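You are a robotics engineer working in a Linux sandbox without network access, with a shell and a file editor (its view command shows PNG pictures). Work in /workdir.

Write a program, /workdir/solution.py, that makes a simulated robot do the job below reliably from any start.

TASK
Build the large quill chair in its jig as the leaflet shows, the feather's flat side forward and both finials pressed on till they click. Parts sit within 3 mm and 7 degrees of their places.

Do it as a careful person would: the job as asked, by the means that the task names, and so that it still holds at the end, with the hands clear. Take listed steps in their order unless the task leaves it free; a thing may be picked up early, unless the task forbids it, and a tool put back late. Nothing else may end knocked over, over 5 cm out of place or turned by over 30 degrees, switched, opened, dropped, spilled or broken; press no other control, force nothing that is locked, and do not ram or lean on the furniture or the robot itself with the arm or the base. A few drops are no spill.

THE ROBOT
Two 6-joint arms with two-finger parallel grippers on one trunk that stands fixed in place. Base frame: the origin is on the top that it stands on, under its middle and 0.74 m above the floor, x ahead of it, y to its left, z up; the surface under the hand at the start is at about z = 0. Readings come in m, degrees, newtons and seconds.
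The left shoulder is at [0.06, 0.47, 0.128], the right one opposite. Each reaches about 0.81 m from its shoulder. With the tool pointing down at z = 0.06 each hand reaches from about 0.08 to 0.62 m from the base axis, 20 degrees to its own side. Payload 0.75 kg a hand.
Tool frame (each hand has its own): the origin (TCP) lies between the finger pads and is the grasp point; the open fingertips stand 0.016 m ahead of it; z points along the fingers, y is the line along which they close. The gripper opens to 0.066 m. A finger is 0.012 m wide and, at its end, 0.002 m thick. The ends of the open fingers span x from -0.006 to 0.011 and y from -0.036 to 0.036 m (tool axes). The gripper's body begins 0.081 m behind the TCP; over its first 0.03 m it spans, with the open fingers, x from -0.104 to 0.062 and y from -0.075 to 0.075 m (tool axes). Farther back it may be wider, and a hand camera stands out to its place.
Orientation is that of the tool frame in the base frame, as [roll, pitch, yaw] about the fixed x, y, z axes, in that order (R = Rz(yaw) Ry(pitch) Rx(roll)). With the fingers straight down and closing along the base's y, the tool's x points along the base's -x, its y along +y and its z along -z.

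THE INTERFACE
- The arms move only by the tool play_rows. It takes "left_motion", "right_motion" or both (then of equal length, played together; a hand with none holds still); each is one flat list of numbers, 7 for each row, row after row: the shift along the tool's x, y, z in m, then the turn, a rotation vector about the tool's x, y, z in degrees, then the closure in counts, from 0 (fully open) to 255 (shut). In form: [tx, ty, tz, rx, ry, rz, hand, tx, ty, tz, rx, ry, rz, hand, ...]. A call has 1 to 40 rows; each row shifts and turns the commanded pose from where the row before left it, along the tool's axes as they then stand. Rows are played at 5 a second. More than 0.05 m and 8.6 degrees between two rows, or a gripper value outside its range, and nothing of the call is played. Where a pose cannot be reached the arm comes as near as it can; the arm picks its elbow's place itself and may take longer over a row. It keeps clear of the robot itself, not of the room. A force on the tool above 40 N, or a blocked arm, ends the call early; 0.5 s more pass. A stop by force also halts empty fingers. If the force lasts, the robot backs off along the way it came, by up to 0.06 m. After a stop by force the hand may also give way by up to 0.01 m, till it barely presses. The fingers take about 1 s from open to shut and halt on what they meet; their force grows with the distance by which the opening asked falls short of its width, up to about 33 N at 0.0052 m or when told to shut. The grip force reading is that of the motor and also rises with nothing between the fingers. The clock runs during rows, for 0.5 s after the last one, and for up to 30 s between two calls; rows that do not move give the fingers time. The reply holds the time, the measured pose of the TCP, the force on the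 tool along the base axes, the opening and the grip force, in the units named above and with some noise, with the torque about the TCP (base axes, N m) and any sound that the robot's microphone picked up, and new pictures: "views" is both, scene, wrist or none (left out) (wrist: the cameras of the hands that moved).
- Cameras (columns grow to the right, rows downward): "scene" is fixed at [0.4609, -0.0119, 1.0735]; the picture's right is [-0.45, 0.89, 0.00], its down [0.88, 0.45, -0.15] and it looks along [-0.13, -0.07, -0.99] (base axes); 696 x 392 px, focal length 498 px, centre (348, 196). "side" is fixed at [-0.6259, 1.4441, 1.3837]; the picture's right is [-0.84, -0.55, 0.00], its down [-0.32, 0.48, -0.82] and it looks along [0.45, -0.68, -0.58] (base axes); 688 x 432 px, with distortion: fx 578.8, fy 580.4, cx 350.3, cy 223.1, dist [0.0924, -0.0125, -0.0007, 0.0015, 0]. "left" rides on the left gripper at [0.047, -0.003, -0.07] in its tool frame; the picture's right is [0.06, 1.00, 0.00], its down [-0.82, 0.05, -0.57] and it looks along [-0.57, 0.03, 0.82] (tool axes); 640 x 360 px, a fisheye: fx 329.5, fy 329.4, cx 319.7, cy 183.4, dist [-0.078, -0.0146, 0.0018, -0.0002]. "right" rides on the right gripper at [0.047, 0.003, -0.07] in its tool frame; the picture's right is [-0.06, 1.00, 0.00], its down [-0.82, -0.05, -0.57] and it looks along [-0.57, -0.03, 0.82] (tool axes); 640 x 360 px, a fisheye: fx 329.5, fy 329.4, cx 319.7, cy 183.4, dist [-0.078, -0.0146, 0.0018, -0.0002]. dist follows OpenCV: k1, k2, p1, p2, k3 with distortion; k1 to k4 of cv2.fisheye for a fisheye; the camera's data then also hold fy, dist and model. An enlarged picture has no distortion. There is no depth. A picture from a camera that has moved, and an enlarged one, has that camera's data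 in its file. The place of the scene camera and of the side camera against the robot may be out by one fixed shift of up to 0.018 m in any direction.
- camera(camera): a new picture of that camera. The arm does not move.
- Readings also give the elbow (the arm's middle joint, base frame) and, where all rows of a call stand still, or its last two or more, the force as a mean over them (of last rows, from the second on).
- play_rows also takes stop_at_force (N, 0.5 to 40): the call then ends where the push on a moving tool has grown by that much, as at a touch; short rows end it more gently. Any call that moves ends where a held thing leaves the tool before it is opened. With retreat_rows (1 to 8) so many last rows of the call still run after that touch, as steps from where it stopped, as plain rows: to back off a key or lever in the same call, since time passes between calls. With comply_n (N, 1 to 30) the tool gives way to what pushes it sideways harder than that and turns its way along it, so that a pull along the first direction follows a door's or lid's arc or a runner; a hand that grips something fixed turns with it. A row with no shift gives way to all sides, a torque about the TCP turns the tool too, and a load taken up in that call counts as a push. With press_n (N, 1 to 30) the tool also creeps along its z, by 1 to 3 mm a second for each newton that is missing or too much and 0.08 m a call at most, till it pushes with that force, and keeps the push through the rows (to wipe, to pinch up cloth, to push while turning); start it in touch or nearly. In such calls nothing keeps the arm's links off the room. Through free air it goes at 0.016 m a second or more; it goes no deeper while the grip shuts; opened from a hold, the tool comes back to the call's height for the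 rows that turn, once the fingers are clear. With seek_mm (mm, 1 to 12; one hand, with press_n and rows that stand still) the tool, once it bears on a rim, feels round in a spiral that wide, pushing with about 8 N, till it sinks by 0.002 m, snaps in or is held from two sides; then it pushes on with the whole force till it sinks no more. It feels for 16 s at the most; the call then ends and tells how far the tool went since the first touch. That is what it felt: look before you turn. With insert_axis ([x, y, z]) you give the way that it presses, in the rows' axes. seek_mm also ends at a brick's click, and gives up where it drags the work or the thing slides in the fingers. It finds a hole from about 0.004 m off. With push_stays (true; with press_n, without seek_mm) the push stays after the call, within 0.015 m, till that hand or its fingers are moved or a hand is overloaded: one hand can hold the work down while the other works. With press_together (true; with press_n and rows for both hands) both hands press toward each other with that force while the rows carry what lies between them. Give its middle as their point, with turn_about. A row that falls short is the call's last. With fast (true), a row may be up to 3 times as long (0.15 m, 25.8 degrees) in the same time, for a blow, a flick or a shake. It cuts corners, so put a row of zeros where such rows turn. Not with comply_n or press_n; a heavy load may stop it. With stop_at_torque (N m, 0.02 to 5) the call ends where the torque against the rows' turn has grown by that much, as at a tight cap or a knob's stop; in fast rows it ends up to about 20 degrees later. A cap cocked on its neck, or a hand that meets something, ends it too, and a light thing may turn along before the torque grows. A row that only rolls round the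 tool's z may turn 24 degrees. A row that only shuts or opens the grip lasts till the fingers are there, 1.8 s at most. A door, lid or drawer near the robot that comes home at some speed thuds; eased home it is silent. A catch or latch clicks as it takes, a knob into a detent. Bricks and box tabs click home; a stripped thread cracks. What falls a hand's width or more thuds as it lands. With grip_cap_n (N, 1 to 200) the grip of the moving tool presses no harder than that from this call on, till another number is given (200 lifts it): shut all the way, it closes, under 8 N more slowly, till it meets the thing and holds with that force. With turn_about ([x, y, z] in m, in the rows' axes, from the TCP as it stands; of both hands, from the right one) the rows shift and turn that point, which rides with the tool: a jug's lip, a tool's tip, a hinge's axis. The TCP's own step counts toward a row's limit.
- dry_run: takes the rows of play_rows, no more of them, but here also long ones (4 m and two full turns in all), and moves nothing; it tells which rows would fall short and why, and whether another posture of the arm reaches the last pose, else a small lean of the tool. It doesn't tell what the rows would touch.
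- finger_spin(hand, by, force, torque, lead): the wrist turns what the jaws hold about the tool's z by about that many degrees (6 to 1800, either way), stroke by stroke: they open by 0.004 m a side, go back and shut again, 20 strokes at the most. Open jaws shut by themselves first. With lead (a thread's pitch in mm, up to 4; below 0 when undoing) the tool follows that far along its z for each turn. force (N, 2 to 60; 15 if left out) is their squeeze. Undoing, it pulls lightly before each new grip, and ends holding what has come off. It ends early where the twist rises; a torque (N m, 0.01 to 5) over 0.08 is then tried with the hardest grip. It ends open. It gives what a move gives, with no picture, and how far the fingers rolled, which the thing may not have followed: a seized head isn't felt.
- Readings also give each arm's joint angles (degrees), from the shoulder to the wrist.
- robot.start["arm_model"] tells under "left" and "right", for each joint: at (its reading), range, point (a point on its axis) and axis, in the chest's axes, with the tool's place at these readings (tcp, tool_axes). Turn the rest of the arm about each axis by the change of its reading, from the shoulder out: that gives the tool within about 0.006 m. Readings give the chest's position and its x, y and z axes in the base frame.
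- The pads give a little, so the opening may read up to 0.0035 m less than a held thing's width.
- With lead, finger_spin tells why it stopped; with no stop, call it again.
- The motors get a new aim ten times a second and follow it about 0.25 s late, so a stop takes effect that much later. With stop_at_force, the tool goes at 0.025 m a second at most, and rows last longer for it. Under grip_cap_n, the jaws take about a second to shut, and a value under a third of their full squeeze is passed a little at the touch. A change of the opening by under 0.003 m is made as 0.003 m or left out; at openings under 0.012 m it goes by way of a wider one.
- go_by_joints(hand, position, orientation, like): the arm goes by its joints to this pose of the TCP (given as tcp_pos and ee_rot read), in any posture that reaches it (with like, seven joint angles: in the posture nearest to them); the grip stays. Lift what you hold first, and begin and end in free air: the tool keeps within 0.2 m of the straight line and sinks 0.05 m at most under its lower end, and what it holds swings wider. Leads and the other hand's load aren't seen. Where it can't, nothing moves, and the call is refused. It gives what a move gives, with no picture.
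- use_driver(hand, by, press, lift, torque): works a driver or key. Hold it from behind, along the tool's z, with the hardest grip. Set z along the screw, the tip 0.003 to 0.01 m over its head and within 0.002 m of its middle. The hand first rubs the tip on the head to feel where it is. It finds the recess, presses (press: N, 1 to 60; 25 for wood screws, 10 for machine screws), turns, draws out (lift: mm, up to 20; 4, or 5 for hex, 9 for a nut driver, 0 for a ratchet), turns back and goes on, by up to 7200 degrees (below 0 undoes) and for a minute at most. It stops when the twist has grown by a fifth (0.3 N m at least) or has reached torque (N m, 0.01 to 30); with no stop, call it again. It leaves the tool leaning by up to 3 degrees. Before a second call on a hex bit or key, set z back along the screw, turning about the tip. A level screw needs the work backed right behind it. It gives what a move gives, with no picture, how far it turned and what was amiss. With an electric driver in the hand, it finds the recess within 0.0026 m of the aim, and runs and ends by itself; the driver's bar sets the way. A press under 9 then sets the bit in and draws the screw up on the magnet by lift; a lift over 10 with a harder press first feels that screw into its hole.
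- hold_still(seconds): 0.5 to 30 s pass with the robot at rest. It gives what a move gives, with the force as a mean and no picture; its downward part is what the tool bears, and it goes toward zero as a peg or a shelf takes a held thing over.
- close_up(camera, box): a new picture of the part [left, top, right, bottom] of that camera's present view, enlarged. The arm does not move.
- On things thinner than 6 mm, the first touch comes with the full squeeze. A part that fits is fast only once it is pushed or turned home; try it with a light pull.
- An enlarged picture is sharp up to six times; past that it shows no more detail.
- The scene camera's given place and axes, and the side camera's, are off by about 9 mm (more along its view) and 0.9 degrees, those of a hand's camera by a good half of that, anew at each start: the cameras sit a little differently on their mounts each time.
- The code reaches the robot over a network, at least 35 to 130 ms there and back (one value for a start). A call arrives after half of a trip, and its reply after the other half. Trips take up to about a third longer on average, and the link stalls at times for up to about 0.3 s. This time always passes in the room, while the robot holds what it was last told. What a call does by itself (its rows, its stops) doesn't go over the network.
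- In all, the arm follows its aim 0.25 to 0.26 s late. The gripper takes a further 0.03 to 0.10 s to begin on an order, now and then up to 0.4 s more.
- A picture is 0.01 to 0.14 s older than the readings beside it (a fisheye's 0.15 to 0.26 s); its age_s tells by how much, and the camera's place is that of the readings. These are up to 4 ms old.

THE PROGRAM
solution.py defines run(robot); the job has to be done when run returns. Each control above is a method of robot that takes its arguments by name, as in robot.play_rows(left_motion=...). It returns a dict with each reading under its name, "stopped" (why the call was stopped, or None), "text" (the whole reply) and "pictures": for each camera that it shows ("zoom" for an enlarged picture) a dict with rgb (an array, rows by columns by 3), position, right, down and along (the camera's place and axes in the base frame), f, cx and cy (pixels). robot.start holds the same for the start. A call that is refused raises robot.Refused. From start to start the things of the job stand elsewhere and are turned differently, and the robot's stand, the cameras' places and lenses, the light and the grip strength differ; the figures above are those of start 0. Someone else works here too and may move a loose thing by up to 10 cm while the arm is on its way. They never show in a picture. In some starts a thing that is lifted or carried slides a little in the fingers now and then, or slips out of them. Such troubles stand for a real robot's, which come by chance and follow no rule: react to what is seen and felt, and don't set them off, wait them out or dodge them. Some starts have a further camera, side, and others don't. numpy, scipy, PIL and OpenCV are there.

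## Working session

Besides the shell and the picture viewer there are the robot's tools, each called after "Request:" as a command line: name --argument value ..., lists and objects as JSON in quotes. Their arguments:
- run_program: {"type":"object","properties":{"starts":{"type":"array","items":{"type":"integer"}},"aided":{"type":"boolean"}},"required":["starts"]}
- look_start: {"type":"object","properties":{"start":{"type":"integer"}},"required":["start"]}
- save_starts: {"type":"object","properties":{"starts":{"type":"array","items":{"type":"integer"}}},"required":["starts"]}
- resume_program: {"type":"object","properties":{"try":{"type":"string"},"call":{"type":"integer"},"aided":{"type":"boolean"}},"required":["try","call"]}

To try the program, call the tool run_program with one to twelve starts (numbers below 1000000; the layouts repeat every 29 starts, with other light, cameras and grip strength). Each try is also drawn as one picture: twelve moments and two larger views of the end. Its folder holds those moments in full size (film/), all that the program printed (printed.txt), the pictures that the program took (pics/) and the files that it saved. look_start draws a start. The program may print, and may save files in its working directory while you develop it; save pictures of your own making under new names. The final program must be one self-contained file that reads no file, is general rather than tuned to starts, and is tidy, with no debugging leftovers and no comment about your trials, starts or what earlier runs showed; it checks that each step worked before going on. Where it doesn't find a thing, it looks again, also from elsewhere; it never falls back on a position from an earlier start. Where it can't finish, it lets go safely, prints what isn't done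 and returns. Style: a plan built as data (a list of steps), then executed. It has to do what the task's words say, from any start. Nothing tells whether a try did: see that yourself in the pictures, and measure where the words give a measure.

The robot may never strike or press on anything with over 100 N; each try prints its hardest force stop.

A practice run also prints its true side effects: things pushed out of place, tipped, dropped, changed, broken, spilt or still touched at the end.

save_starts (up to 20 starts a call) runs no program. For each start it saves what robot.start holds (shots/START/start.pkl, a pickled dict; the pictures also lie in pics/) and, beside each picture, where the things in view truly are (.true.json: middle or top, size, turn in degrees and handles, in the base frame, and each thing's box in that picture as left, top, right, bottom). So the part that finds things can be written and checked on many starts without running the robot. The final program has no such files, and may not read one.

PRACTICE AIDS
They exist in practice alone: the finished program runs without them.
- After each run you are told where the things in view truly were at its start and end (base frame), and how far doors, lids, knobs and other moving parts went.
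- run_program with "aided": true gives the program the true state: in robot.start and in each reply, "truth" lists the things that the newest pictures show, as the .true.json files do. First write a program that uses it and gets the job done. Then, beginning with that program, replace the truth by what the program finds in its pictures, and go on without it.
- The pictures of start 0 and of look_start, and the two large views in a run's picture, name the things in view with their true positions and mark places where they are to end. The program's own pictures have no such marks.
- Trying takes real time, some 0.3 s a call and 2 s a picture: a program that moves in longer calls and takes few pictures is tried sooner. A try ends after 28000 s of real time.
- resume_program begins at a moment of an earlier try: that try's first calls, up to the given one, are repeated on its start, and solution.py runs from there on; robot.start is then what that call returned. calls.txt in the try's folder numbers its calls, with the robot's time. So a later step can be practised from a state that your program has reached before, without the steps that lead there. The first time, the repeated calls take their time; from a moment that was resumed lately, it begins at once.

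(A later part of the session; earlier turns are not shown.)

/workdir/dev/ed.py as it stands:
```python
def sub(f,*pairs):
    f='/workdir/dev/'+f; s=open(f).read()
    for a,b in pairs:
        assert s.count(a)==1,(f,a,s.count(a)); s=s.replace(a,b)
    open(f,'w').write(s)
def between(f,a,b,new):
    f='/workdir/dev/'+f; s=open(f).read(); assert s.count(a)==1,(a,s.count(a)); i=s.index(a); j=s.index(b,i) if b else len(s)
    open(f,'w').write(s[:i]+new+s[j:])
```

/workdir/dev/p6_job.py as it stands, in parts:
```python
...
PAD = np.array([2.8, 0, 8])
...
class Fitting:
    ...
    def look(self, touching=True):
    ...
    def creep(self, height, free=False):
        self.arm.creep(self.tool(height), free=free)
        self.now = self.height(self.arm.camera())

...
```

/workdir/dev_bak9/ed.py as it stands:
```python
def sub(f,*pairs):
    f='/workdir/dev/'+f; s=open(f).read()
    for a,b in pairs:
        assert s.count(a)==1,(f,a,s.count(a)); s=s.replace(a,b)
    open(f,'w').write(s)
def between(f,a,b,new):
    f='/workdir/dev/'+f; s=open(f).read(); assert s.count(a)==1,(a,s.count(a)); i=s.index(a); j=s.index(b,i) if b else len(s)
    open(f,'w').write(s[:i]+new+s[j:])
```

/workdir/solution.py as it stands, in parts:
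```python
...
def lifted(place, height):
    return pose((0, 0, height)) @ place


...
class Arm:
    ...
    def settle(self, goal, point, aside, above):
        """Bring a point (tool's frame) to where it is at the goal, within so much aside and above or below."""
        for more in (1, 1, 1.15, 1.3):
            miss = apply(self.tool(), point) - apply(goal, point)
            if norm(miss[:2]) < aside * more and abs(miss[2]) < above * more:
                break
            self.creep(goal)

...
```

```bash
cd /workdir/runs; awk '/^== 98/{f=1} f' 060_start374377/log.txt | grep -v "^    [a-z ]*\(leg\|pad\|seat\|stretcher\)" | cut -c1-190 | sed -n 1,90p
```

```text
== 98 TIP -20 call 723
    grip 66 width 65.90
    creep  [ 0.9  0.4 40. ] -> [-0.3  1.3 -7.5] turn [-0.6  0.5 -0. ] Fz 5
    creep  [-0.3  1.3 -7.5] -> [-0.7 -0.3 -1.1] turn [-0.3  0.1  0.2] Fz 1
    grip 17 width 16.60
    creep  [20.  -1.1 -0.6] -> [-0.2 -0.3 -0.4] turn [0.1 0.  0.1] Fz -6
    grip 60 width 60.70
    creep  [  0.   0. -45.] -> [ 0.5 -3.3  8.2] turn [ 0.5 -0.5 -0.3] Fz -8
  look#737 l ok  3087/4379 d [-0.4 -0.7  0.5] post:0.3 post:0.4 feather:0.3 rail:0.4 crest:0.3 finial:0.1 finial:0.0 
    grip 66 width 65.50
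  look#743 r ok  3335/4679 d [-0.1  0.3  0.4] post:0.4 post:0.2 feather:0.2 rail:0.4 crest:0.2 finial:0.0 finial:0.1 
  look#746 r ok  736/1561 d [-0.5  0.8  0.2] post:0.2 post:0.2 feather:0.1 rail:0.4 crest:0.2 finial:0.1 
   meas shows finial 0.19/152 d [-0.   0.  -0.4  0.1 -0.  -0. ] at [  7.2 -35.5 221.5] ax [-0.  -0.1] yaw 0.1 v134 
  look#749 r ok  537/1068 d [-0.1  0.3  0.2] post:0.2 post:0.2 feather:0.2 rail:0.5 crest:0.3 
   meas shows finial 0.22/138 d [-0.1  0.2 -6.  -1.2 -0.4  0. ] at [  7.2 -35.4 215.9] ax [-0.4  1.2] yaw 0.1 v135 
  look#752 r ok  957/1973 d [0.1 0.1 0.1] post:0.2 rail:0.3 crest:0.3 finial:0.2 
   meas shows finial 0.32/144 d [-0.2 -0.  -6.8 -0.1 -1.7 -0. ] at [  7.  -35.5 215.1] ax [-1.7  0.1] yaw 0.1 v136 
    grip 66 width 65.50
  look#755 r ok  458/825 d [-1.   0.2  0.1] seat:0.3 crest:0.2 finial:0.2 finial:0.2 
    creep  [-2.1  0.4 42.4] -> [ 2.8  0.5 -6.5] turn [-0.5  0.3 -0.4] Fz 5
    creep  [ 2.8  0.5 -6.5] -> [-2.8 -0.1 -0.4] turn [-0.3  0.2  0.5] Fz -5
    creep  [-2.8 -0.1 -0.4] -> [-1.  -0.   0.4] turn [-0.1 -0.   0.3] Fz -6
    grip 40 width 40.30
    grip 28 width 28.50
    grip 17 width 17.40
    grip 40 width 40.30
    creep  [  0.5  17.4 -30.4] -> [-0.6  0.1 -0.4] turn [-0.   0.   0.2] Fz -5
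  did right_back
    grip 66 width 65.50
  look#767 r ok  1280/1479 d [ 1.1 -0.2 -0.1] 
   meas shows finial 0.91/197 d [ 0.1 -0.3  0.5  1.2 -0.4 -0. ] at [  7.  -35.4 222.3] ax [-0.4 -1.2] yaw 0.3 v137 
  sits True [ 0.1 -0.3  0.5  1.2 -0.4 -0. ] sd 1.5
  look#771 l ok  1175/1319 d [-0.1 -0.4  1. ] 
   meas shows finial 0.90/197 d [-0.1  0.2  0.8  0.1  0.1  0. ] at [  6.7  36.4 222.6] ax [ 0.1 -0.1] yaw 0.0 v138 
  sits True [-0.1  0.2  0.8  0.1  0.1  0. ] sd 1.5
  look#774 l ok  2209/2495 d [-0.6 -0.3  0.5] 
   meas shows feather 0.72/173 d [ 0.1  0.1 -0.  -0.5 -0.3 -0.7] at [  6.8   0.4 124.7] ax [-0.3  0.5] yaw -0.8 v139 
  sits True [ 0.1  0.1 -0.  -0.5 -0.3 -0.7] sd 0.4
== 99 review [] call 774 t 1642 cpu 100
    left post [-0.1 -0.1  0.2 -0.5 -0.5 -0.1] 239/276 False
    right post [-0.2 -0.   0.1  0.4  0.  -0.3] 153/186 False
    back rail [ 0.3 -0.4 -0.3 -0.3 -1.2 -0.2] 344/378 False
    feather [ 0.1  0.1 -0.  -0.5 -0.3 -0.7] 125/173 False
    crest [ 0.6 -0.9 -0.2 -0.1 -0.8 -0.4] 203/253 False
    first finial [-0.6  0.5  0.7  0.3  0.3  0.3] 86/102 True
    second finial [ 0.1  0.6  0.6  1.4 -0.4  0.6] 23/32 True
== 98 TIP 18 call 774
    grip 66 width 65.50
    creep  [-0.8  0.3 40.1] -> [-0.1  1.1 -7.6] turn [-0.6  0.4  0.1] Fz -5
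    creep  [-0.1  1.1 -7.6] -> [ 0.1  0.2 -0.9] turn [-0.2  0.1 -0.1] Fz -2
    grip 17 width 17.40
    creep  [-17.9   0.1  -0.1] -> [ 1.8 -3.1 10.4] turn [ 0.6 -0.6 -0.5] Fz -5
    grip 60 width 60.30
    creep  [  0.   0. -45.] -> [ 1.3 -3.3 10.7] turn [ 0.6 -0.7 -0.2] Fz -10
   !! None thud, thud, thud
  look#788 l ok  2901/4408 d [-0.8 -0.4  0.1] post:0.1 post:0.2 feather:0.1 rail:0.3 crest:0.3 finial:0.2 finial:0.0 
    grip 66 width 65.90
  look#794 r ok  3177/4666 d [-0.4  0.6  0.3] post:0.1 post:0.1 feather:0.2 rail:0.2 crest:0.3 finial:0.0 finial:0.1 
  look#797 r ok  834/1506 d [-0.6  0.5  0.4] post:0.1 post:0.2 feather:0.2 rail:0.3 finial:0.1 
   meas shows finial 0.26/139 d [-0.1  0.1 -4.2 -0.4 -0.6 -0. ] at [  5.4 -35.8 218. ] ax [-0.6  0.4] yaw -0.4 v140 
  look#800 r ok  480/1064 d [ 0.1 -0.3  0.2] post:0.1 post:0.1 feather:0.1 rail:0.3 crest:0.2 
   meas shows finial 0.23/198 d [ 0.1 -0.4  6.4  0.8  0.2  0. ] at [  5.6 -36.3 228.6] ax [ 0.2 -0.8] yaw -0.4 v141 
  look#803 r ok  1376/1941 d [-0.4  0.1 -0. ] post:0.3 rail:0.3 crest:0.3 finial:0.2 
   meas shows finial 0.29/194 d [ 0.1  0.   5.5 -0.6 -0.7  0. ] at [  5.6 -35.9 227.8] ax [-0.7  0.6] yaw -0.4 v142 
    grip 66 width 65.90
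  look#806 r ok  618/823 d [-0.5  0.2 -0.2] crest:0.1 finial:0.3 finial:0.1 
    creep  [-2.6  1.2 43. ] -> [ 2.8 -0.  -3.5] turn [-0.3  0.  -0.2] Fz 4
    creep  [ 2.8 -0.  -3.5] -> [-2.7  0.5 -2.6] turn [-0.4  0.2  0.4] Fz -0
    creep  [-2.7  0.5 -2.6] -> [-1.2  0.6  0.5] turn [0.  0.  0.1] Fz -0
    grip 40 width 40.00
    grip 28 width 28.10
    grip 17 width 17.00
    grip 40 width 40.00
    creep  [  0.5  17.5 -30.3] -> [ 0.4  0.9 -3.2] turn [-0.1  0.3 -0. ] Fz 1
  did right_back
    grip 66 width 65.90
  look#818 r ok  748/1504 d [0.5 0.2 0.2] post:0.1 post:0.3 feather:0.2 rail:0.3 crest:0.3 finial:0.0 
   meas shows finial 0.27/198 d [ 0.4 -0.3  3.3  2.2  2.3  0. ] at [  8.2 -37.1 225.1] ax [ 2.3 -2.1] yaw 0.3 v143 
  look#821 r ok  488/1069 d [-0.2 -0.3  0.1] post:0.1 post:0.2 feather:0.1 rail:0.3 crest:0.2 
   meas shows finial 0.25/196 d [ 0.1 -0.2  4.8  1.2  0.9  0. ] at [  7.8 -36.9 226.7] ax [ 0.9 -1.2] yaw 0.2 v144 
  look#824 r ok  1387/1983 d [ 0.3  0.3 -0.4] post:0.4 rail:0.3 crest:0.4 finial:0.2 
   meas shows finial 0.32/199 d [-0.1 -0.1  6.1 -0.3 -0.5  0. ] at [  7.6 -36.8 228. ] ax [-0.5  0.3] yaw 0.2 v145 
  sits False UNSEEN sd 1.5
  look#828 l ok  618/1272 d [ 0.  -0.3  0.8] post:0.2 post:0.1 feather:0.1 rail:0.2 crest:0.3 
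   meas shows finial 0.22/200 d [ 0.   0.1  7.9 -0.3  0.3  0. ] at [  7.5  35.3 229.8] ax [0.3 0.3] yaw 0.2 v146 
  look#831 l ok  471/1044 d [-0.4 -0.3  0.6] post:0.1 post:0.1 feather:0.3 rail:0.4 crest:0.1 
   meas shows finial 0.17/196 d [-0.1 -0.4  7.1  2.  -0.6  0. ] at [  7.3  34.8 228.9] ax [-0.6 -2. ] yaw 0.2 v147 
  look#834 l ok  1106/1836 d [-0.8 -0.1  0.5] post:0.3 post:0.1 rail:0.3 crest:0.0 
   meas shows finial 0.12/198 d [-0.2 -0.   8.3  0.1 -1.  -0. ] at [  7.2  35.2 230.2] ax [-1.  -0.1] yaw 0.2 v148 
    grip 66 width 65.90
```

```bash
cd /workdir/dev; ls; grep -n "def right_back" -A60 p[1-7]*.py | head -120
```

```text
build.sh
dbg.py
devlib.py
draw.py
e.py
ed.py
lay.py
lint.py
o1.txt
o2.txt
old
p1_geom.py
p2_arm.py
p3_see.py
p4_parts.py
p5_bench.py
p6_job.py
p7_plan.py
sheet.py
sum.sh
t1.py
t10.py
t11.py
t12.py
t13.py
t14.py
t15.py
t16.py
t17.py
t18.py
t19.py
t2.py
t20.py
t21.py
t22.py
t3.py
t4.py
t5.py
t6.py
t7.py
t8.py
t9.py
tip.py
vs.py
p6_job.py:514:    def right_back(self):
p6_job.py-515-        """Once tipped, the chair's top-heavy back stays leaning. Bring it upright between the fingers."""
p6_job.py-516-        for part in [part for part in self.done.values() if part is not self.jig]:
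p6_job.py-517-            part.pose = part.fitted
p6_job.py-518-        crest = self.done["crest"]
p6_job.py-519-        grasp = self.choose(crest, None, None, (np.eye(3), 66))
p6_job.py-520-        if grasp:
p6_job.py-521-            arm, tool = grasp.arm, crest.pose @ grasp.hold
p6_job.py-522-            self.make_way(arm)
p6_job.py-523-            arm.grip(66)
p6_job.py-524-            self.travel(arm, arm.reach(lifted(tool, 40)))
p6_job.py-525-            self.look(arm)
p6_job.py-526-            arm.settle(tool, PAD, 2, 2.5)
p6_job.py-527-            for opening in (40, 28, grasp.width + 4, 40):
p6_job.py-528-                arm.grip(opening)
p6_job.py-529-            self.back_off(arm)
p6_job.py-530-
p6_job.py-531-    def sits(self, step, part, near=None):
p6_job.py-532-        """Whether a mounted part is seen to be home. One that does not show there counts as loose again."""
p6_job.py-533-        seen = self.shows(step, part, near)
p6_job.py-534-        if not seen and "crest" in self.done:
p6_job.py-535-            self.right_back()
p6_job.py-536-            seen = self.shows(step, part)
p6_job.py-537-        if not seen:
p6_job.py-538-            part.mounted, part.pose = False, None
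p6_job.py-539-        return seen and self.is_home(step, part)
p6_job.py-540-
p6_job.py-541-    def review(self, plan):
p6_job.py-542-        """Look the chair over from both sides; the steps whose parts have left their places are no longer done.
p6_job.py-543-        A part is taken to be in place as long as a later one that rests on it, or shuts it in, is."""
p6_job.py-544-        steps, evidence = [step for step in plan if step.name in self.done], collections.Counter()
p6_job.py-545-        low, middle, high = apply(self.jig.pose, [(0, 0, 65), (20, 0, 125), (42, 0, 175)])
p6_job.py-546-        for arm in self.arms if steps else ():
p6_job.py-547-            self.loosen(0.6, 0.6)
p6_job.py-548-            if self.gaze(arm, middle, 270, -15 * arm.side, 30):
p6_job.py-549-                self.look(arm, [(low, 65), (high, 65)])
p6_job.py-550-                for name, part in self.done.items():
p6_job.py-551-                    evidence[name] += part.matched - 0.3 * part.seen
p6_job.py-552-        kept, lost = [], []
p6_job.py-553-        for step in reversed(steps):
p6_job.py-554-            part = self.done[step.name]
p6_job.py-555-            shut_in = any(later.onto == step.onto or step.name in [name for name, _, _ in later.onto] for later in kept)
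p6_job.py-556-            plain = part.name != "feather" and evidence[step.name] > -8 and self.is_home(step, part)
p6_job.py-557-            if shut_in or plain or self.sits(step, part):
p6_job.py-558-                kept.append(step)
p6_job.py-559-            else:
p6_job.py-560-                lost.append(step)
p6_job.py-561-                del self.done[step.name]
p6_job.py-562-        self.losses += len(lost)
p6_job.py-563-        if self.losses > 2:
p6_job.py-564-            raise Trouble("the chair has come apart")
p6_job.py-565-        return lost
p6_job.py-566-
p6_job.py-567-    def perform(self, step, part):
p6_job.py-568-        """Fetch and fit a part, or finish with one that is on the chair; True if it is then seen to be home."""
p6_job.py-569-        if part.mounted and self.sits(step, part):
p6_job.py-570-            return True
p6_job.py-571-        near, threaded = None, part.mounted and part.pose[2, 3] < self.seating(step, step.home + 4)[2, 3]
p6_job.py-572-        if threaded and step.clicks and not part.clicked:
p6_job.py-573-            self.push_home(step, part)
p6_job.py-574-        else:
```

```bash
cd /workdir/dev; grep -n "def settle" -A28 p2_arm.py; grep -n "def creep" -A40 p2_arm.py; grep -n "settle(\|creep(" p6_job.py p5_bench.py
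```

```text
245:    def settle(self, goal, point, aside, above):
246-        """Bring a point (tool's frame) to where it is at the goal, within so much aside and above or below."""
247-        for more in (1, 1, 1.15, 1.3):
248-            miss = apply(self.tool(), point) - apply(goal, point)
249-            if norm(miss[:2]) < aside * more and abs(miss[2]) < above * more:
250-                break
251-            self.creep(goal)
252-
253-    def press(self, goal, point, force, keep=1.0, pace=1.5):
254-        """Go to the goal and push the point (tool's frame) straight down with a force, of which a share is
255-        kept up. The joints are ordered on by what that force bends them, so it does not slant."""
256-        tool, axes, pivots = self.chain(self.reach(goal))
257-        levers = np.cross(axes, apply(tool, point) - pivots)[:, 2] / 1000
258-        bend = -levers / self.STIFFNESS
259-        bend *= max(force, min(1.8 * force, 0.0014 * force / -(bend @ levers)))
260-        orders = self.line(goal, pace)
261-        shares = np.r_[np.linspace(0, 1, 8 + int(force / 3))[1:], [1, 1, 1, (1 + keep) / 2, keep] if keep < 1 else []]
262-        self.wiggle(orders + [orders[-1] + share * bend for share in shares])
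263-
264-    def timed(self, orders, pace):
265-        """Rows along a line of orders that start and end gently."""
266-        fine = np.vstack([np.linspace(a, b, 2 + int(np.abs(b - a).max() / (3 * DEG)))[1:]
267-                          for a, b in zip(orders, orders[1:])])
268-        fine = np.vstack([orders[0], fine])
269-        tools = [self.chain(q)[0] for q in fine]
270-        steps = np.array([to_twist(inv(a) @ b) for a, b in zip(tools, tools[1:])])
271-        cost = np.maximum.reduce([np.linalg.norm(steps[:, :3], axis=1) / pace,
272-                                  np.linalg.norm(steps[:, 3:], axis=1) / (min(7.5, 0.4 * pace) * DEG),
273-                                  np.abs(np.diff(fine, axis=0)).max(1) / (10 * DEG)])
233:    def creep(self, goal, pace=3.0, free=True):
234-        """Make a fine move. In free air, what the joints fall short by is made up for from then on;
235-        if that is more than friction explains, something is in the way and the arm goes back."""
236-        start = self.tool()
237-        self.wiggle(self.line(goal, pace))
238-        if free and norm((goal - self.tool())[:3, 3] * (2, 2, 1)) > 14.5:
239-            self.wiggle(self.line(start, pace))
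240-            raise Trouble(f"something holds up the {self.hand} arm")
241-        if free:
242-            self.creeps += 1
243-            self.slack += np.clip(self.reach(goal) - self.q, -DEG, DEG) * max(0.4, 1 / (self.creeps + 0.3))
244-
245-    def settle(self, goal, point, aside, above):
246-        """Bring a point (tool's frame) to where it is at the goal, within so much aside and above or below."""
247-        for more in (1, 1, 1.15, 1.3):
248-            miss = apply(self.tool(), point) - apply(goal, point)
249-            if norm(miss[:2]) < aside * more and abs(miss[2]) < above * more:
250-                break
251-            self.creep(goal)
252-
253-    def press(self, goal, point, force, keep=1.0, pace=1.5):
254-        """Go to the goal and push the point (tool's frame) straight down with a force, of which a share is
255-        kept up. The joints are ordered on by what that force bends them, so it does not slant."""
256-        tool, axes, pivots = self.chain(self.reach(goal))
257-        levers = np.cross(axes, apply(tool, point) - pivots)[:, 2] / 1000
258-        bend = -levers / self.STIFFNESS
259-        bend *= max(force, min(1.8 * force, 0.0014 * force / -(bend @ levers)))
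260-        orders = self.line(goal, pace)
261-        shares = np.r_[np.linspace(0, 1, 8 + int(force / 3))[1:], [1, 1, 1, (1 + keep) / 2, keep] if keep < 1 else []]
262-        self.wiggle(orders + [orders[-1] + share * bend for share in shares])
263-
264-    def timed(self, orders, pace):
265-        """Rows along a line of orders that start and end gently."""
266-        fine = np.vstack([np.linspace(a, b, 2 + int(np.abs(b - a).max() / (3 * DEG)))[1:]
267-                          for a, b in zip(orders, orders[1:])])
268-        fine = np.vstack([orders[0], fine])
269-        tools = [self.chain(q)[0] for q in fine]
270-        steps = np.array([to_twist(inv(a) @ b) for a, b in zip(tools, tools[1:])])
271-        cost = np.maximum.reduce([np.linalg.norm(steps[:, :3], axis=1) / pace,
272-                                  np.linalg.norm(steps[:, 3:], axis=1) / (min(7.5, 0.4 * pace) * DEG),
273-                                  np.abs(np.diff(fine, axis=0)).max(1) / (10 * DEG)])
p6_job.py:241:        arm.creep(backed(tool, 16) if part.name in RODS else lifted(tool, 16), 5)
p6_job.py:242:        arm.settle(lifted(tool, 0.5), PAD, 1.4, 1.6)
p6_job.py:295:        arm.creep(next(filter(arm.reaches, goals), tool), 6, free=False)
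p6_job.py:302:            arm.creep(lifted(place, height) @ inv(arm.eye @ part.pose), free=height > 0)
p6_job.py:358:        arm.settle(lifted(tool, 9), EDGE, 2, 3)
p6_job.py:442:                arm.creep(low, free=False)
p6_job.py:526:            arm.settle(tool, PAD, 2, 2.5)
p6_job.py:657:    def creep(self, height, free=False):
p6_job.py:658:        self.arm.creep(self.tool(height), free=free)
p6_job.py:672:                self.creep(min(gate, self.now) - 6)
p6_job.py:686:            self.creep(before - 16)
p6_job.py:693:            self.creep(self.bottom + 2)
p6_job.py:712:            self.creep(gates[0] + 15, free=True)
p6_job.py:715:            self.creep(gates[0] + 9)
p6_job.py:721:                arm.settle(self.tool(min(self.now, gate + 5) if passed else gate + 5), self.foot(), aside, 2.5)
p6_job.py:730:            self.creep(max(self.now + 4, gates[passed] + 9))
```

```bash
cd /workdir/dev; mkdir -p ../dev_bak10; cp p[1-7]*.py ../dev_bak10/; python - <<'E'
from ed import sub
sub('p6_job.py', ("""            self.look(arm)
            arm.settle(tool, PAD, 2, 2.5)
""", """            self.look(arm)
            arm.creep(lifted(tool, 16), 5)
            arm.settle(tool, PAD, 2, 2.5)
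"""))
E
awk 'length>120' p[1-7]*.py; cat p[1-7]*.py > ../solution.py; python lint.py; cp ../solution.py ../final_v2.py; wc ../solution.py; python -c "import ast;ast.parse(open('/workdir/solution.py').read())"; tail -60 ../solution.py
```

```text
unused arg put_back step
unused arg set_down step
unused arg open_up step
unused attrs {'__doc__'}
  2181  14492 111774 ../solution.py
            passed = 0
        elif not passed:
            self.creep(gates[0] + 9)
        for attempt in range(1, 13):
            for gate in gates[passed:]:
                if not passed:
                    self.look(touching=False)
                aside = 0.8 if self.part.name == "pad" else 1.3
                arm.settle(self.tool(min(self.now, gate + 5) if passed else gate + 5), self.foot(), aside, 2.5)
                self.now = self.height(arm.camera())
                if not self.passes(gate):
                    break
                passed += 1
            if passed == len(gates) and self.slides_home():
                self.part.mounted, self.part.clicked = True, self.part.clicked or arm.snapped
                return self.builder.let_go(arm, self.place(self.step.home))
            passed = 0 if attempt % 3 == 0 else min(passed, len(gates) - 1)
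            self.creep(max(self.now + 4, gates[passed] + 9))
        raise Trouble(f"the {self.part.name} does not go in")


# ---------------------------------------------------------------- the plan

# A step: the kind of part; the points of finished things that it goes on and its own matching points;
# the heights in those things' frames at which its underside meets them (gates) and is home; the forces
# with which it is pressed home, one after the other (none: it drops home); if it has to click, those with
# which it is pushed from above till it does; and on what, where and how hard the other hand bears meanwhile.
Step = collections.namedtuple("Step", "name kind onto own gates home forces clicks steadied",
                              defaults=[(4, 8), (), None])
LEGS = ["rear right leg", "front right leg", "rear left leg", "front left leg"]
POSTS = ["left post", "right post"]
ON_LEGS, ON_POSTS = ([(name, 0, 0) for name in names] for names in (LEGS, POSTS))
MIDDLE, ENDS = [(0, 0)], [(0, 36), (0, -36)]
PLAN = [
    *[Step(name, "leg", [("jig", *hole)], MIDDLE, [26], 8) for name, hole in zip(LEGS, LEG_HOLES)],
    Step("stretcher", "stretcher", ON_LEGS, LEG_HOLES, [87, 78.5], 35),
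    Step("seat", "seat", ON_LEGS, LEG_HOLES, [87], 78),
    Step("pad", "pad", [("seat", 0, 0)], MIDDLE, [10], 4),
    *[Step(name, "post", [("seat", *hole)], MIDDLE, [10], 1) for name, hole in zip(POSTS, POST_HOLES)],
    Step("back rail", "rail", ON_POSTS, ENDS, [133, 113.5], 28),
    Step("feather", "feather", [("back rail", 0, 0)], MIDDLE, [9], 0, ()),
    Step("crest", "crest", ON_POSTS, ENDS, [133], 113),
    *[Step(name, "finial", [("crest", *end)], MIDDLE, [20], 12, (11, 13, 15), (14, 17, 20, 23),
           ("pad", (-14, 0, 18), 8)) for name, end in zip(("first finial", "second finial"), ENDS)],
]
# The chair is looked over at the end of each stage: before the finials lock it, and when it is finished.
STAGES = [PLAN[:-2], PLAN]


def run(robot):
    builder = Builder(robot)
    try:
        builder.take_stock()
        for stage in STAGES:
            builder.build(stage)
    except Trouble as trouble:
        print(f"Stopped: {trouble}.")
    undone = [step.name for step in builder.undone(PLAN)]
    print("Not done: " + ", ".join(undone) + "." if undone else "The chair is built.")
    builder.park()
```

Request:
run_program --starts '[736058,748069,760076,772086]'

```text
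start 736058: the program ran to its end; ended at 1232 s after 595 calls; force stops 0; side effects: none; picture: runs/061_start736058/film.png
truly, at the start (base frame, m): swan quill leg middle [0.455, 0.32, 0.054], turned -90.0 degrees; swan quill leg middle [0.455, 0.272, 0.054], turned -90.0 degrees; swan quill leg middle [0.455, 0.224, 0.054], turned -90.0 degrees; swan quill leg middle [0.455, 0.176, 0.054], turned -90.0 degrees; quill stretcher frame middle [0.35, 0.185, 0.023], turned -90.0 degrees; maple seat frame middle [0.312, 0.357, 0.021], turned -114.0 degrees; long quill post middle [0.465, -0.136, 0.08], turned -90.0 degrees; long quill post middle [0.465, -0.248, 0.08], turned -90.0 degrees; maple back rail middle [0.38, -0.15, 0.023], turned -90.0 degrees; feather splat middle [0.465, -0.189, 0.055], turned -90.0 degrees; arched crest rail middle [0.468, -0.058, 0.02], turned 30.0 degrees; drop-in seat pad middle [0.436, -0.308, 0.019], turned -173.0 degrees; brass finial middle [0.383, -0.356, 0.017], turned 142.0 degrees; brass finial middle [0.339, -0.35, 0.017], turned 133.0 degrees; weighted chair jig middle [0.325, 0.02, 0.023], turned -90.0 degrees; chair job board middle [0.36, 0.02, 0.014], turned -90.0 degrees
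truly, at the end (base frame, m): swan quill leg middle [0.352, -0.012, 0.061], turned -136.0 degrees; swan quill leg middle [0.298, -0.011, 0.061], turned -121.0 degrees; swan quill leg middle [0.352, 0.052, 0.061], turned -117.0 degrees; swan quill leg middle [0.298, 0.052, 0.061], turned -118.0 degrees; quill stretcher frame middle [0.325, 0.02, 0.057], turned -90.0 degrees; maple seat frame middle [0.33, 0.021, 0.101], turned -90.0 degrees; long quill post middle [0.366, 0.057, 0.163], turned -50.0 degrees; long quill post middle [0.367, -0.015, 0.163], turned -58.0 degrees; maple back rail middle [0.367, 0.021, 0.129], turned -90.0 degrees; feather splat middle [0.367, 0.024, 0.166], turned -89.0 degrees; arched crest rail middle [0.367, 0.021, 0.22], turned 90.0 degrees; drop-in seat pad middle [0.324, 0.021, 0.109], turned -90.0 degrees; brass finial middle [0.366, 0.057, 0.232], turned -115.0 degrees; brass finial middle [0.367, -0.015, 0.232], turned -131.0 degrees; teal t-shirt middle [0.304, 0.545, 0.034], its own corners (two of the hem, then the upper outer ends) [[0.373, 0.545, 0.002], [0.316, 0.545, 0.001], [0.275, 0.639, 0.001], [0.363, 0.463, 0.005]], the middle of its top edge [0.213, 0.55, 0.002], 21% lying open; yellow duster middle [0.384, -0.495, 0.016], its own corners [[0.398, -0.523, 0.001], [0.309, -0.489, 0.001], [0.391, -0.546, 0.021], [0.52, -0.53, 0.001]], 28% lying open
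The chair is built.

start 748069: the program ran to its end; ended at 1253 s after 585 calls; force stops 0; side effects: none; picture: runs/061_start748069/film.png
truly, at the start (base frame, m): swan quill leg middle [0.455, 0.32, 0.054], turned -90.0 degrees; swan quill leg middle [0.455, 0.272, 0.054], turned -90.0 degrees; swan quill leg middle [0.455, 0.224, 0.054], turned -90.0 degrees; swan quill leg middle [0.455, 0.176, 0.054], turned -90.0 degrees; quill stretcher frame middle [0.35, 0.185, 0.023], turned -90.0 degrees; maple seat frame middle [0.364, 0.304, 0.023], turned 149.0 degrees; long quill post middle [0.465, -0.136, 0.08], turned -90.0 degrees; long quill post middle [0.465, -0.248, 0.08], turned -90.0 degrees; maple back rail middle [0.38, -0.15, 0.023], turned -90.0 degrees; feather splat middle [0.465, -0.189, 0.055], turned -90.0 degrees; arched crest rail middle [0.347, -0.127, 0.028], turned 94.0 degrees; drop-in seat pad middle [0.287, -0.27, 0.019], turned -25.0 degrees; brass finial middle [0.424, -0.331, 0.017], turned -91.0 degrees; brass finial middle [0.318, -0.378, 0.017], turned 98.0 degrees; weighted chair jig middle [0.325, 0.02, 0.023], turned -90.0 degrees; chair job board middle [0.36, 0.02, 0.014], turned -90.0 degrees
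truly, at the end (base frame, m): swan quill leg middle [0.352, -0.011, 0.061], turned -119.0 degrees; swan quill leg middle [0.298, -0.011, 0.061], turned -130.0 degrees; swan quill leg middle [0.352, 0.053, 0.061], turned -105.0 degrees; swan quill leg middle [0.298, 0.053, 0.061], turned -106.0 degrees; quill stretcher frame middle [0.325, 0.021, 0.057], turned -90.0 degrees; maple seat frame middle [0.33, 0.021, 0.101], turned -90.0 degrees; long quill post middle [0.366, 0.057, 0.163], turned -48.0 degrees; long quill post middle [0.367, -0.015, 0.163], turned -74.0 degrees; maple back rail middle [0.367, 0.021, 0.129], turned -90.0 degrees; feather splat middle [0.366, 0.024, 0.166], turned -91.0 degrees; arched crest rail middle [0.367, 0.021, 0.22], turned 90.0 degrees; drop-in seat pad middle [0.325, 0.022, 0.109], turned 0.0 degrees; brass finial middle [0.366, 0.057, 0.232], turned -106.0 degrees; brass finial middle [0.367, -0.015, 0.232], turned -130.0 degrees; teal t-shirt middle [0.304, 0.545, 0.034], its own corners (two of the hem, then the upper outer ends) [[0.373, 0.545, 0.002], [0.316, 0.545, 0.001], [0.275, 0.639, 0.001], [0.363, 0.463, 0.005]], the middle of its top edge [0.213, 0.55, 0.002], 21% lying open; yellow duster middle [0.384, -0.495, 0.016], its own corners [[0.398, -0.523, 0.001], [0.309, -0.489, 0.001], [0.391, -0.546, 0.021], [0.52, -0.53, 0.001]], 28% lying open
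The chair is built.

start 760076: the program ran to its end; ended at 1185 s after 562 calls; force stops 0; side effects: none; picture: runs/061_start760076/film.png
truly, at the start (base frame, m): swan quill leg middle [0.455, 0.17, 0.054], turned -90.0 degrees; swan quill leg middle [0.455, 0.122, 0.054], turned -90.0 degrees; swan quill leg middle [0.455, 0.074, 0.054], turned -90.0 degrees; swan quill leg middle [0.455, 0.026, 0.054], turned -90.0 degrees; quill stretcher frame middle [0.35, 0.035, 0.023], turned -90.0 degrees; maple seat frame middle [0.273, 0.204, 0.021], turned -99.0 degrees; long quill post middle [0.465, -0.286, 0.08], turned -90.0 degrees; long quill post middle [0.465, -0.398, 0.08], turned -90.0 degrees; maple back rail middle [0.38, -0.3, 0.023], turned -90.0 degrees; feather splat middle [0.465, -0.339, 0.055], turned -90.0 degrees; arched crest rail middle [0.461, -0.134, 0.02], turned -55.0 degrees; drop-in seat pad middle [0.283, -0.504, 0.019], turned 76.0 degrees; brass finial middle [0.324, -0.378, 0.017], turned -136.0 degrees; brass finial middle [0.355, -0.547, 0.007], turned -56.0 degrees; weighted chair jig middle [0.325, -0.13, 0.023], turned -90.0 degrees; chair job board middle [0.36, -0.13, 0.014], turned -90.0 degrees
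truly, at the end (base frame, m): swan quill leg middle [0.351, -0.161, 0.061], turned -29.0 degrees; swan quill leg middle [0.297, -0.161, 0.061], turned -104.0 degrees; swan quill leg middle [0.352, -0.097, 0.061], turned -104.0 degrees; swan quill leg middle [0.298, -0.097, 0.061], turned -119.0 degrees; quill stretcher frame middle [0.324, -0.129, 0.057], turned -90.0 degrees; maple seat frame middle [0.329, -0.128, 0.101], turned -90.0 degrees; long quill post middle [0.366, -0.092, 0.163], turned -47.0 degrees; long quill post middle [0.366, -0.165, 0.163], turned -66.0 degrees; maple back rail middle [0.366, -0.129, 0.129], turned -90.0 degrees; feather splat middle [0.367, -0.125, 0.166], turned -90.0 degrees; arched crest rail middle [0.366, -0.128, 0.22], turned -90.0 degrees; drop-in seat pad middle [0.324, -0.128, 0.109], turned 180.0 degrees; brass finial middle [0.366, -0.092, 0.232], turned -116.0 degrees; brass finial middle [0.366, -0.165, 0.232], turned 91.0 degrees; teal t-shirt middle [0.303, 0.395, 0.034], its own corners (two of the hem, then the upper outer ends) [[0.372, 0.395, 0.002], [0.316, 0.395, 0.001], [0.275, 0.489, 0.001], [0.362, 0.313, 0.005]], the middle of its top edge [0.212, 0.4, 0.002], 21% lying open; yellow duster middle [0.384, -0.645, 0.016], its own corners [[0.398, -0.672, 0.001], [0.309, -0.639, 0.001], [0.391, -0.696, 0.021], [0.52, -0.68, 0.001]], 28% lying open
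The chair is built.

start 772086: the program ran to its end; ended at 1174 s after 545 calls; force stops 0; side effects: none; picture: runs/061_start772086/film.png
truly, at the start (base frame, m): swan quill leg middle [0.455, 0.17, 0.054], turned -90.0 degrees; swan quill leg middle [0.455, 0.122, 0.054], turned -90.0 degrees; swan quill leg middle [0.455, 0.074, 0.054], turned -90.0 degrees; swan quill leg middle [0.455, 0.026, 0.054], turned -90.0 degrees; quill stretcher frame middle [0.35, 0.035, 0.023], turned -90.0 degrees; maple seat frame middle [0.272, 0.186, 0.02], turned -157.0 degrees; long quill post middle [0.465, -0.286, 0.08], turned -90.0 degrees; long quill post middle [0.465, -0.398, 0.08], turned -90.0 degrees; maple back rail middle [0.38, -0.3, 0.023], turned -90.0 degrees; feather splat middle [0.465, -0.339, 0.055], turned -90.0 degrees; arched crest rail middle [0.475, -0.232, 0.02], turned -164.0 degrees; drop-in seat pad middle [0.27, -0.449, 0.019], turned -15.0 degrees; brass finial middle [0.419, -0.476, 0.017], turned -5.0 degrees; brass finial middle [0.438, -0.519, 0.017], turned -117.0 degrees; weighted chair jig middle [0.325, -0.13, 0.023], turned -90.0 degrees; chair job board middle [0.36, -0.13, 0.014], turned -90.0 degrees
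truly, at the end (base frame, m): swan quill leg middle [0.351, -0.162, 0.061], turned -91.0 degrees; swan quill leg middle [0.298, -0.161, 0.061], turned -108.0 degrees; swan quill leg middle [0.352, -0.097, 0.061], turned -106.0 degrees; swan quill leg middle [0.298, -0.097, 0.061], turned -105.0 degrees; quill stretcher frame middle [0.325, -0.129, 0.057], turned -90.0 degrees; maple seat frame middle [0.329, -0.129, 0.101], turned -90.0 degrees; long quill post middle [0.366, -0.094, 0.163], turned -27.0 degrees; long quill post middle [0.366, -0.165, 0.163], turned -54.0 degrees; maple back rail middle [0.367, -0.13, 0.129], turned -90.0 degrees; feather splat middle [0.366, -0.126, 0.166], turned -87.0 degrees; arched crest rail middle [0.367, -0.129, 0.22], turned -90.0 degrees; drop-in seat pad middle [0.324, -0.129, 0.109], turned 90.0 degrees; brass finial middle [0.366, -0.165, 0.232], turned -145.0 degrees; brass finial middle [0.366, -0.094, 0.232], turned -117.0 degrees; teal t-shirt middle [0.304, 0.395, 0.034], its own corners (two of the hem, then the upper outer ends) [[0.373, 0.395, 0.002], [0.316, 0.395, 0.001], [0.275, 0.489, 0.001], [0.363, 0.313, 0.005]], the middle of its top edge [0.213, 0.4, 0.002], 21% lying open; yellow duster middle [0.384, -0.645, 0.016], its own corners [[0.398, -0.673, 0.001], [0.309, -0.639, 0.001], [0.391, -0.696, 0.021], [0.52, -0.68, 0.001]], 28% lying open
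The chair is built.
```

Request:
run_program --starts '[784093,796100,808115,676072]'

```text
start 784093: the program ran to its end; ended at 2490 s after 1153 calls; force stops 0; side effects: none; picture: runs/062_start784093/film.png
truly, at the start (base frame, m): swan quill leg middle [0.455, 0.32, 0.054], turned -90.0 degrees; swan quill leg middle [0.455, 0.272, 0.054], turned -90.0 degrees; swan quill leg middle [0.455, 0.224, 0.054], turned -90.0 degrees; swan quill leg middle [0.455, 0.176, 0.054], turned -90.0 degrees; quill stretcher frame middle [0.35, 0.185, 0.023], turned -90.0 degrees; maple seat frame middle [0.272, 0.313, 0.021], turned -122.0 degrees; long quill post middle [0.465, -0.136, 0.08], turned -90.0 degrees; long quill post middle [0.465, -0.248, 0.08], turned -90.0 degrees; maple back rail middle [0.38, -0.15, 0.023], turned -90.0 degrees; feather splat middle [0.465, -0.189, 0.055], turned -90.0 degrees; arched crest rail middle [0.472, 0.086, 0.02], turned -43.0 degrees; drop-in seat pad middle [0.249, -0.21, 0.019], turned -88.0 degrees; brass finial middle [0.421, -0.367, 0.017], turned -166.0 degrees; brass finial middle [0.344, -0.25, 0.017], turned 97.0 degrees; weighted chair jig middle [0.325, 0.02, 0.023], turned -90.0 degrees; chair job board middle [0.36, 0.02, 0.014], turned -90.0 degrees
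truly, at the end (base frame, m): swan quill leg middle [0.351, -0.011, 0.061], turned -134.0 degrees; swan quill leg middle [0.297, -0.011, 0.061], turned -123.0 degrees; swan quill leg middle [0.352, 0.053, 0.061], turned -117.0 degrees; swan quill leg middle [0.298, 0.053, 0.061], turned -123.0 degrees; quill stretcher frame middle [0.324, 0.021, 0.057], turned -90.0 degrees; maple seat frame middle [0.329, 0.021, 0.101], turned -90.0 degrees; long quill post middle [0.366, 0.057, 0.163], turned -9.0 degrees; long quill post middle [0.366, -0.015, 0.163], turned -51.0 degrees; maple back rail middle [0.366, 0.021, 0.129], turned -90.0 degrees; feather splat middle [0.367, 0.024, 0.166], turned -91.0 degrees; arched crest rail middle [0.366, 0.021, 0.22], turned -90.0 degrees; drop-in seat pad middle [0.324, 0.022, 0.109], turned 0.0 degrees; brass finial middle [0.421, -0.367, 0.017], turned -166.0 degrees; brass finial middle [0.362, 0.051, 0.234], turned -125.0 degrees; teal t-shirt middle [0.303, 0.545, 0.034], its own corners (two of the hem, then the upper outer ends) [[0.372, 0.545, 0.002], [0.316, 0.545, 0.001], [0.275, 0.639, 0.001], [0.362, 0.463, 0.005]], the middle of its top edge [0.212, 0.55, 0.002], 21% lying open; yellow duster middle [0.384, -0.495, 0.016], its own corners [[0.398, -0.522, 0.001], [0.309, -0.489, 0.001], [0.392, -0.546, 0.021], [0.52, -0.53, 0.001]], 28% lying open
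pad: the pad is not where it was
first finial: the finial is not seen in its place
first finial: the finial is not to be found
first finial: the finial is not to be found
first finial: the finial is not to be found
first finial: the finial is not to be found
first finial: the finial is not to be found
first finial: the finial is not to be found
first finial: the finial is not to be found
Stopped: the first finial could not be fitted.
Not done: first finial, second finial.

start 796100: the program ran to its end; ended at 1227 s after 576 calls; force stops 0; side effects: none; picture: runs/062_start796100/film.png
truly, at the start (base frame, m): swan quill leg middle [0.455, 0.17, 0.054], turned -90.0 degrees; swan quill leg middle [0.455, 0.122, 0.054], turned -90.0 degrees; swan quill leg middle [0.455, 0.074, 0.054], turned -90.0 degrees; swan quill leg middle [0.455, 0.026, 0.054], turned -90.0 degrees; quill stretcher frame middle [0.35, 0.035, 0.023], turned -90.0 degrees; maple seat frame middle [0.318, 0.22, 0.021], turned -53.0 degrees; long quill post middle [0.465, -0.286, 0.08], turned -90.0 degrees; long quill post middle [0.465, -0.398, 0.08], turned -90.0 degrees; maple back rail middle [0.38, -0.3, 0.023], turned -90.0 degrees; feather splat middle [0.465, -0.339, 0.055], turned -90.0 degrees; arched crest rail middle [0.33, -0.3, 0.028], turned -90.0 degrees; drop-in seat pad middle [0.464, -0.488, 0.019], turned 10.0 degrees; brass finial middle [0.392, -0.517, 0.017], turned 51.0 degrees; brass finial middle [0.307, -0.5, 0.017], turned -41.0 degrees; weighted chair jig middle [0.325, -0.13, 0.023], turned -90.0 degrees; chair job board middle [0.36, -0.13, 0.014], turned -90.0 degrees
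truly, at the end (base frame, m): swan quill leg middle [0.351, -0.161, 0.061], turned -28.0 degrees; swan quill leg middle [0.297, -0.161, 0.061], turned -150.0 degrees; swan quill leg middle [0.351, -0.097, 0.061], turned -104.0 degrees; swan quill leg middle [0.297, -0.097, 0.061], turned -134.0 degrees; quill stretcher frame middle [0.324, -0.129, 0.057], turned -90.0 degrees; maple seat frame middle [0.329, -0.129, 0.101], turned -90.0 degrees; long quill post middle [0.366, -0.093, 0.163], turned -30.0 degrees; long quill post middle [0.366, -0.165, 0.163], turned -59.0 degrees; maple back rail middle [0.366, -0.129, 0.129], turned -90.0 degrees; feather splat middle [0.367, -0.125, 0.166], turned -92.0 degrees; arched crest rail middle [0.366, -0.129, 0.22], turned -90.0 degrees; drop-in seat pad middle [0.323, -0.128, 0.109], turned 90.0 degrees; brass finial middle [0.366, -0.165, 0.232], turned -132.0 degrees; brass finial middle [0.366, -0.093, 0.232], turned -116.0 degrees; teal t-shirt middle [0.304, 0.395, 0.034], its own corners (two of the hem, then the upper outer ends) [[0.373, 0.395, 0.002], [0.316, 0.395, 0.001], [0.275, 0.489, 0.001], [0.363, 0.313, 0.005]], the middle of its top edge [0.213, 0.4, 0.002], 21% lying open; yellow duster middle [0.384, -0.645, 0.016], its own corners [[0.398, -0.673, 0.001], [0.309, -0.639, 0.001], [0.391, -0.696, 0.021], [0.52, -0.68, 0.001]], 28% lying open
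The chair is built.

start 808115: the program ran to its end; ended at 1304 s after 605 calls; force stops 0; side effects: none; picture: runs/062_start808115/film.png
truly, at the start (base frame, m): swan quill leg middle [0.455, 0.17, 0.054], turned -90.0 degrees; swan quill leg middle [0.455, 0.122, 0.054], turned -90.0 degrees; swan quill leg middle [0.455, 0.074, 0.054], turned -90.0 degrees; swan quill leg middle [0.455, 0.026, 0.054], turned -90.0 degrees; quill stretcher frame middle [0.35, 0.035, 0.023], turned -90.0 degrees; maple seat frame middle [0.279, 0.208, 0.021], turned -110.0 degrees; long quill post middle [0.465, -0.286, 0.08], turned -90.0 degrees; long quill post middle [0.465, -0.398, 0.08], turned -90.0 degrees; maple back rail middle [0.38, -0.3, 0.023], turned -90.0 degrees; feather splat middle [0.465, -0.339, 0.055], turned -90.0 degrees; arched crest rail middle [0.508, -0.279, 0.02], turned 96.0 degrees; drop-in seat pad middle [0.313, -0.437, 0.019], turned -131.0 degrees; brass finial middle [0.373, -0.527, 0.017], turned 74.0 degrees; brass finial middle [0.431, -0.446, 0.017], turned -21.0 degrees; weighted chair jig middle [0.325, -0.13, 0.023], turned -90.0 degrees; chair job board middle [0.36, -0.13, 0.014], turned -90.0 degrees
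truly, at the end (base frame, m): swan quill leg middle [0.352, -0.162, 0.061], turned -16.0 degrees; swan quill leg middle [0.298, -0.162, 0.061], turned -109.0 degrees; swan quill leg middle [0.353, -0.098, 0.061], turned -107.0 degrees; swan quill leg middle [0.298, -0.098, 0.061], turned -106.0 degrees; quill stretcher frame middle [0.326, -0.13, 0.057], turned -90.0 degrees; maple seat frame middle [0.33, -0.13, 0.101], turned -90.0 degrees; long quill post middle [0.367, -0.094, 0.163], turned -38.0 degrees; long quill post middle [0.367, -0.166, 0.163], turned -49.0 degrees; maple back rail middle [0.367, -0.13, 0.129], turned -90.0 degrees; feather splat middle [0.367, -0.128, 0.166], turned -90.0 degrees; arched crest rail middle [0.367, -0.13, 0.22], turned -90.0 degrees; drop-in seat pad middle [0.325, -0.13, 0.109], turned -90.0 degrees; brass finial middle [0.367, -0.094, 0.232], turned -92.0 degrees; brass finial middle [0.367, -0.166, 0.232], turned -148.0 degrees; teal t-shirt middle [0.303, 0.395, 0.034], its own corners (two of the hem, then the upper outer ends) [[0.372, 0.395, 0.002], [0.316, 0.395, 0.001], [0.275, 0.489, 0.001], [0.362, 0.313, 0.005]], the middle of its top edge [0.212, 0.4, 0.002], 21% lying open; yellow duster middle [0.384, -0.645, 0.016], its own corners [[0.398, -0.672, 0.001], [0.309, -0.639, 0.001], [0.392, -0.696, 0.021], [0.52, -0.68, 0.001]], 28% lying open
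The chair is built.

start 676072: the program ran to its end; ended at 1156 s after 545 calls; force stops 0; side effects: none; picture: runs/062_start676072/film.png
truly, at the start (base frame, m): swan quill leg middle [0.455, 0.32, 0.054], turned -90.0 degrees; swan quill leg middle [0.455, 0.272, 0.054], turned -90.0 degrees; swan quill leg middle [0.455, 0.224, 0.054], turned -90.0 degrees; swan quill leg middle [0.455, 0.176, 0.054], turned -90.0 degrees; quill stretcher frame middle [0.35, 0.185, 0.023], turned -90.0 degrees; maple seat frame middle [0.268, 0.337, 0.02], turned 141.0 degrees; long quill post middle [0.465, -0.136, 0.08], turned -90.0 degrees; long quill post middle [0.465, -0.248, 0.08], turned -90.0 degrees; maple back rail middle [0.38, -0.15, 0.023], turned -90.0 degrees; feather splat middle [0.465, -0.189, 0.055], turned -90.0 degrees; arched crest rail middle [0.442, -0.059, 0.02], turned -68.0 degrees; drop-in seat pad middle [0.444, -0.37, 0.019], turned -27.0 degrees; brass finial middle [0.351, -0.235, 0.017], turned 143.0 degrees; brass finial middle [0.567, -0.224, 0.007], turned -4.0 degrees; weighted chair jig middle [0.325, 0.02, 0.023], turned -90.0 degrees; chair job board middle [0.36, 0.02, 0.014], turned -90.0 degrees
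truly, at the end (base frame, m): swan quill leg middle [0.352, -0.011, 0.061], turned -136.0 degrees; swan quill leg middle [0.298, -0.011, 0.061], turned -120.0 degrees; swan quill leg middle [0.352, 0.053, 0.061], turned -121.0 degrees; swan quill leg middle [0.298, 0.053, 0.061], turned -121.0 degrees; quill stretcher frame middle [0.325, 0.021, 0.057], turned -90.0 degrees; maple seat frame middle [0.33, 0.021, 0.101], turned -90.0 degrees; long quill post middle [0.366, 0.057, 0.163], turned -25.0 degrees; long quill post middle [0.367, -0.015, 0.163], turned -57.0 degrees; maple back rail middle [0.367, 0.021, 0.129], turned -90.0 degrees; feather splat middle [0.367, 0.024, 0.166], turned -92.0 degrees; arched crest rail middle [0.367, 0.021, 0.22], turned -90.0 degrees; drop-in seat pad middle [0.324, 0.021, 0.109], turned 90.0 degrees; brass finial middle [0.366, 0.057, 0.232], turned -116.0 degrees; brass finial middle [0.367, -0.015, 0.232], turned -109.0 degrees; teal t-shirt middle [0.304, 0.545, 0.034], its own corners (two of the hem, then the upper outer ends) [[0.373, 0.545, 0.002], [0.316, 0.545, 0.001], [0.275, 0.639, 0.001], [0.363, 0.463, 0.005]], the middle of its top edge [0.213, 0.55, 0.002], 21% lying open; yellow duster middle [0.384, -0.495, 0.016], its own corners [[0.398, -0.523, 0.001], [0.309, -0.489, 0.001], [0.391, -0.546, 0.021], [0.52, -0.53, 0.001]], 28% lying open
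The chair is built.
```

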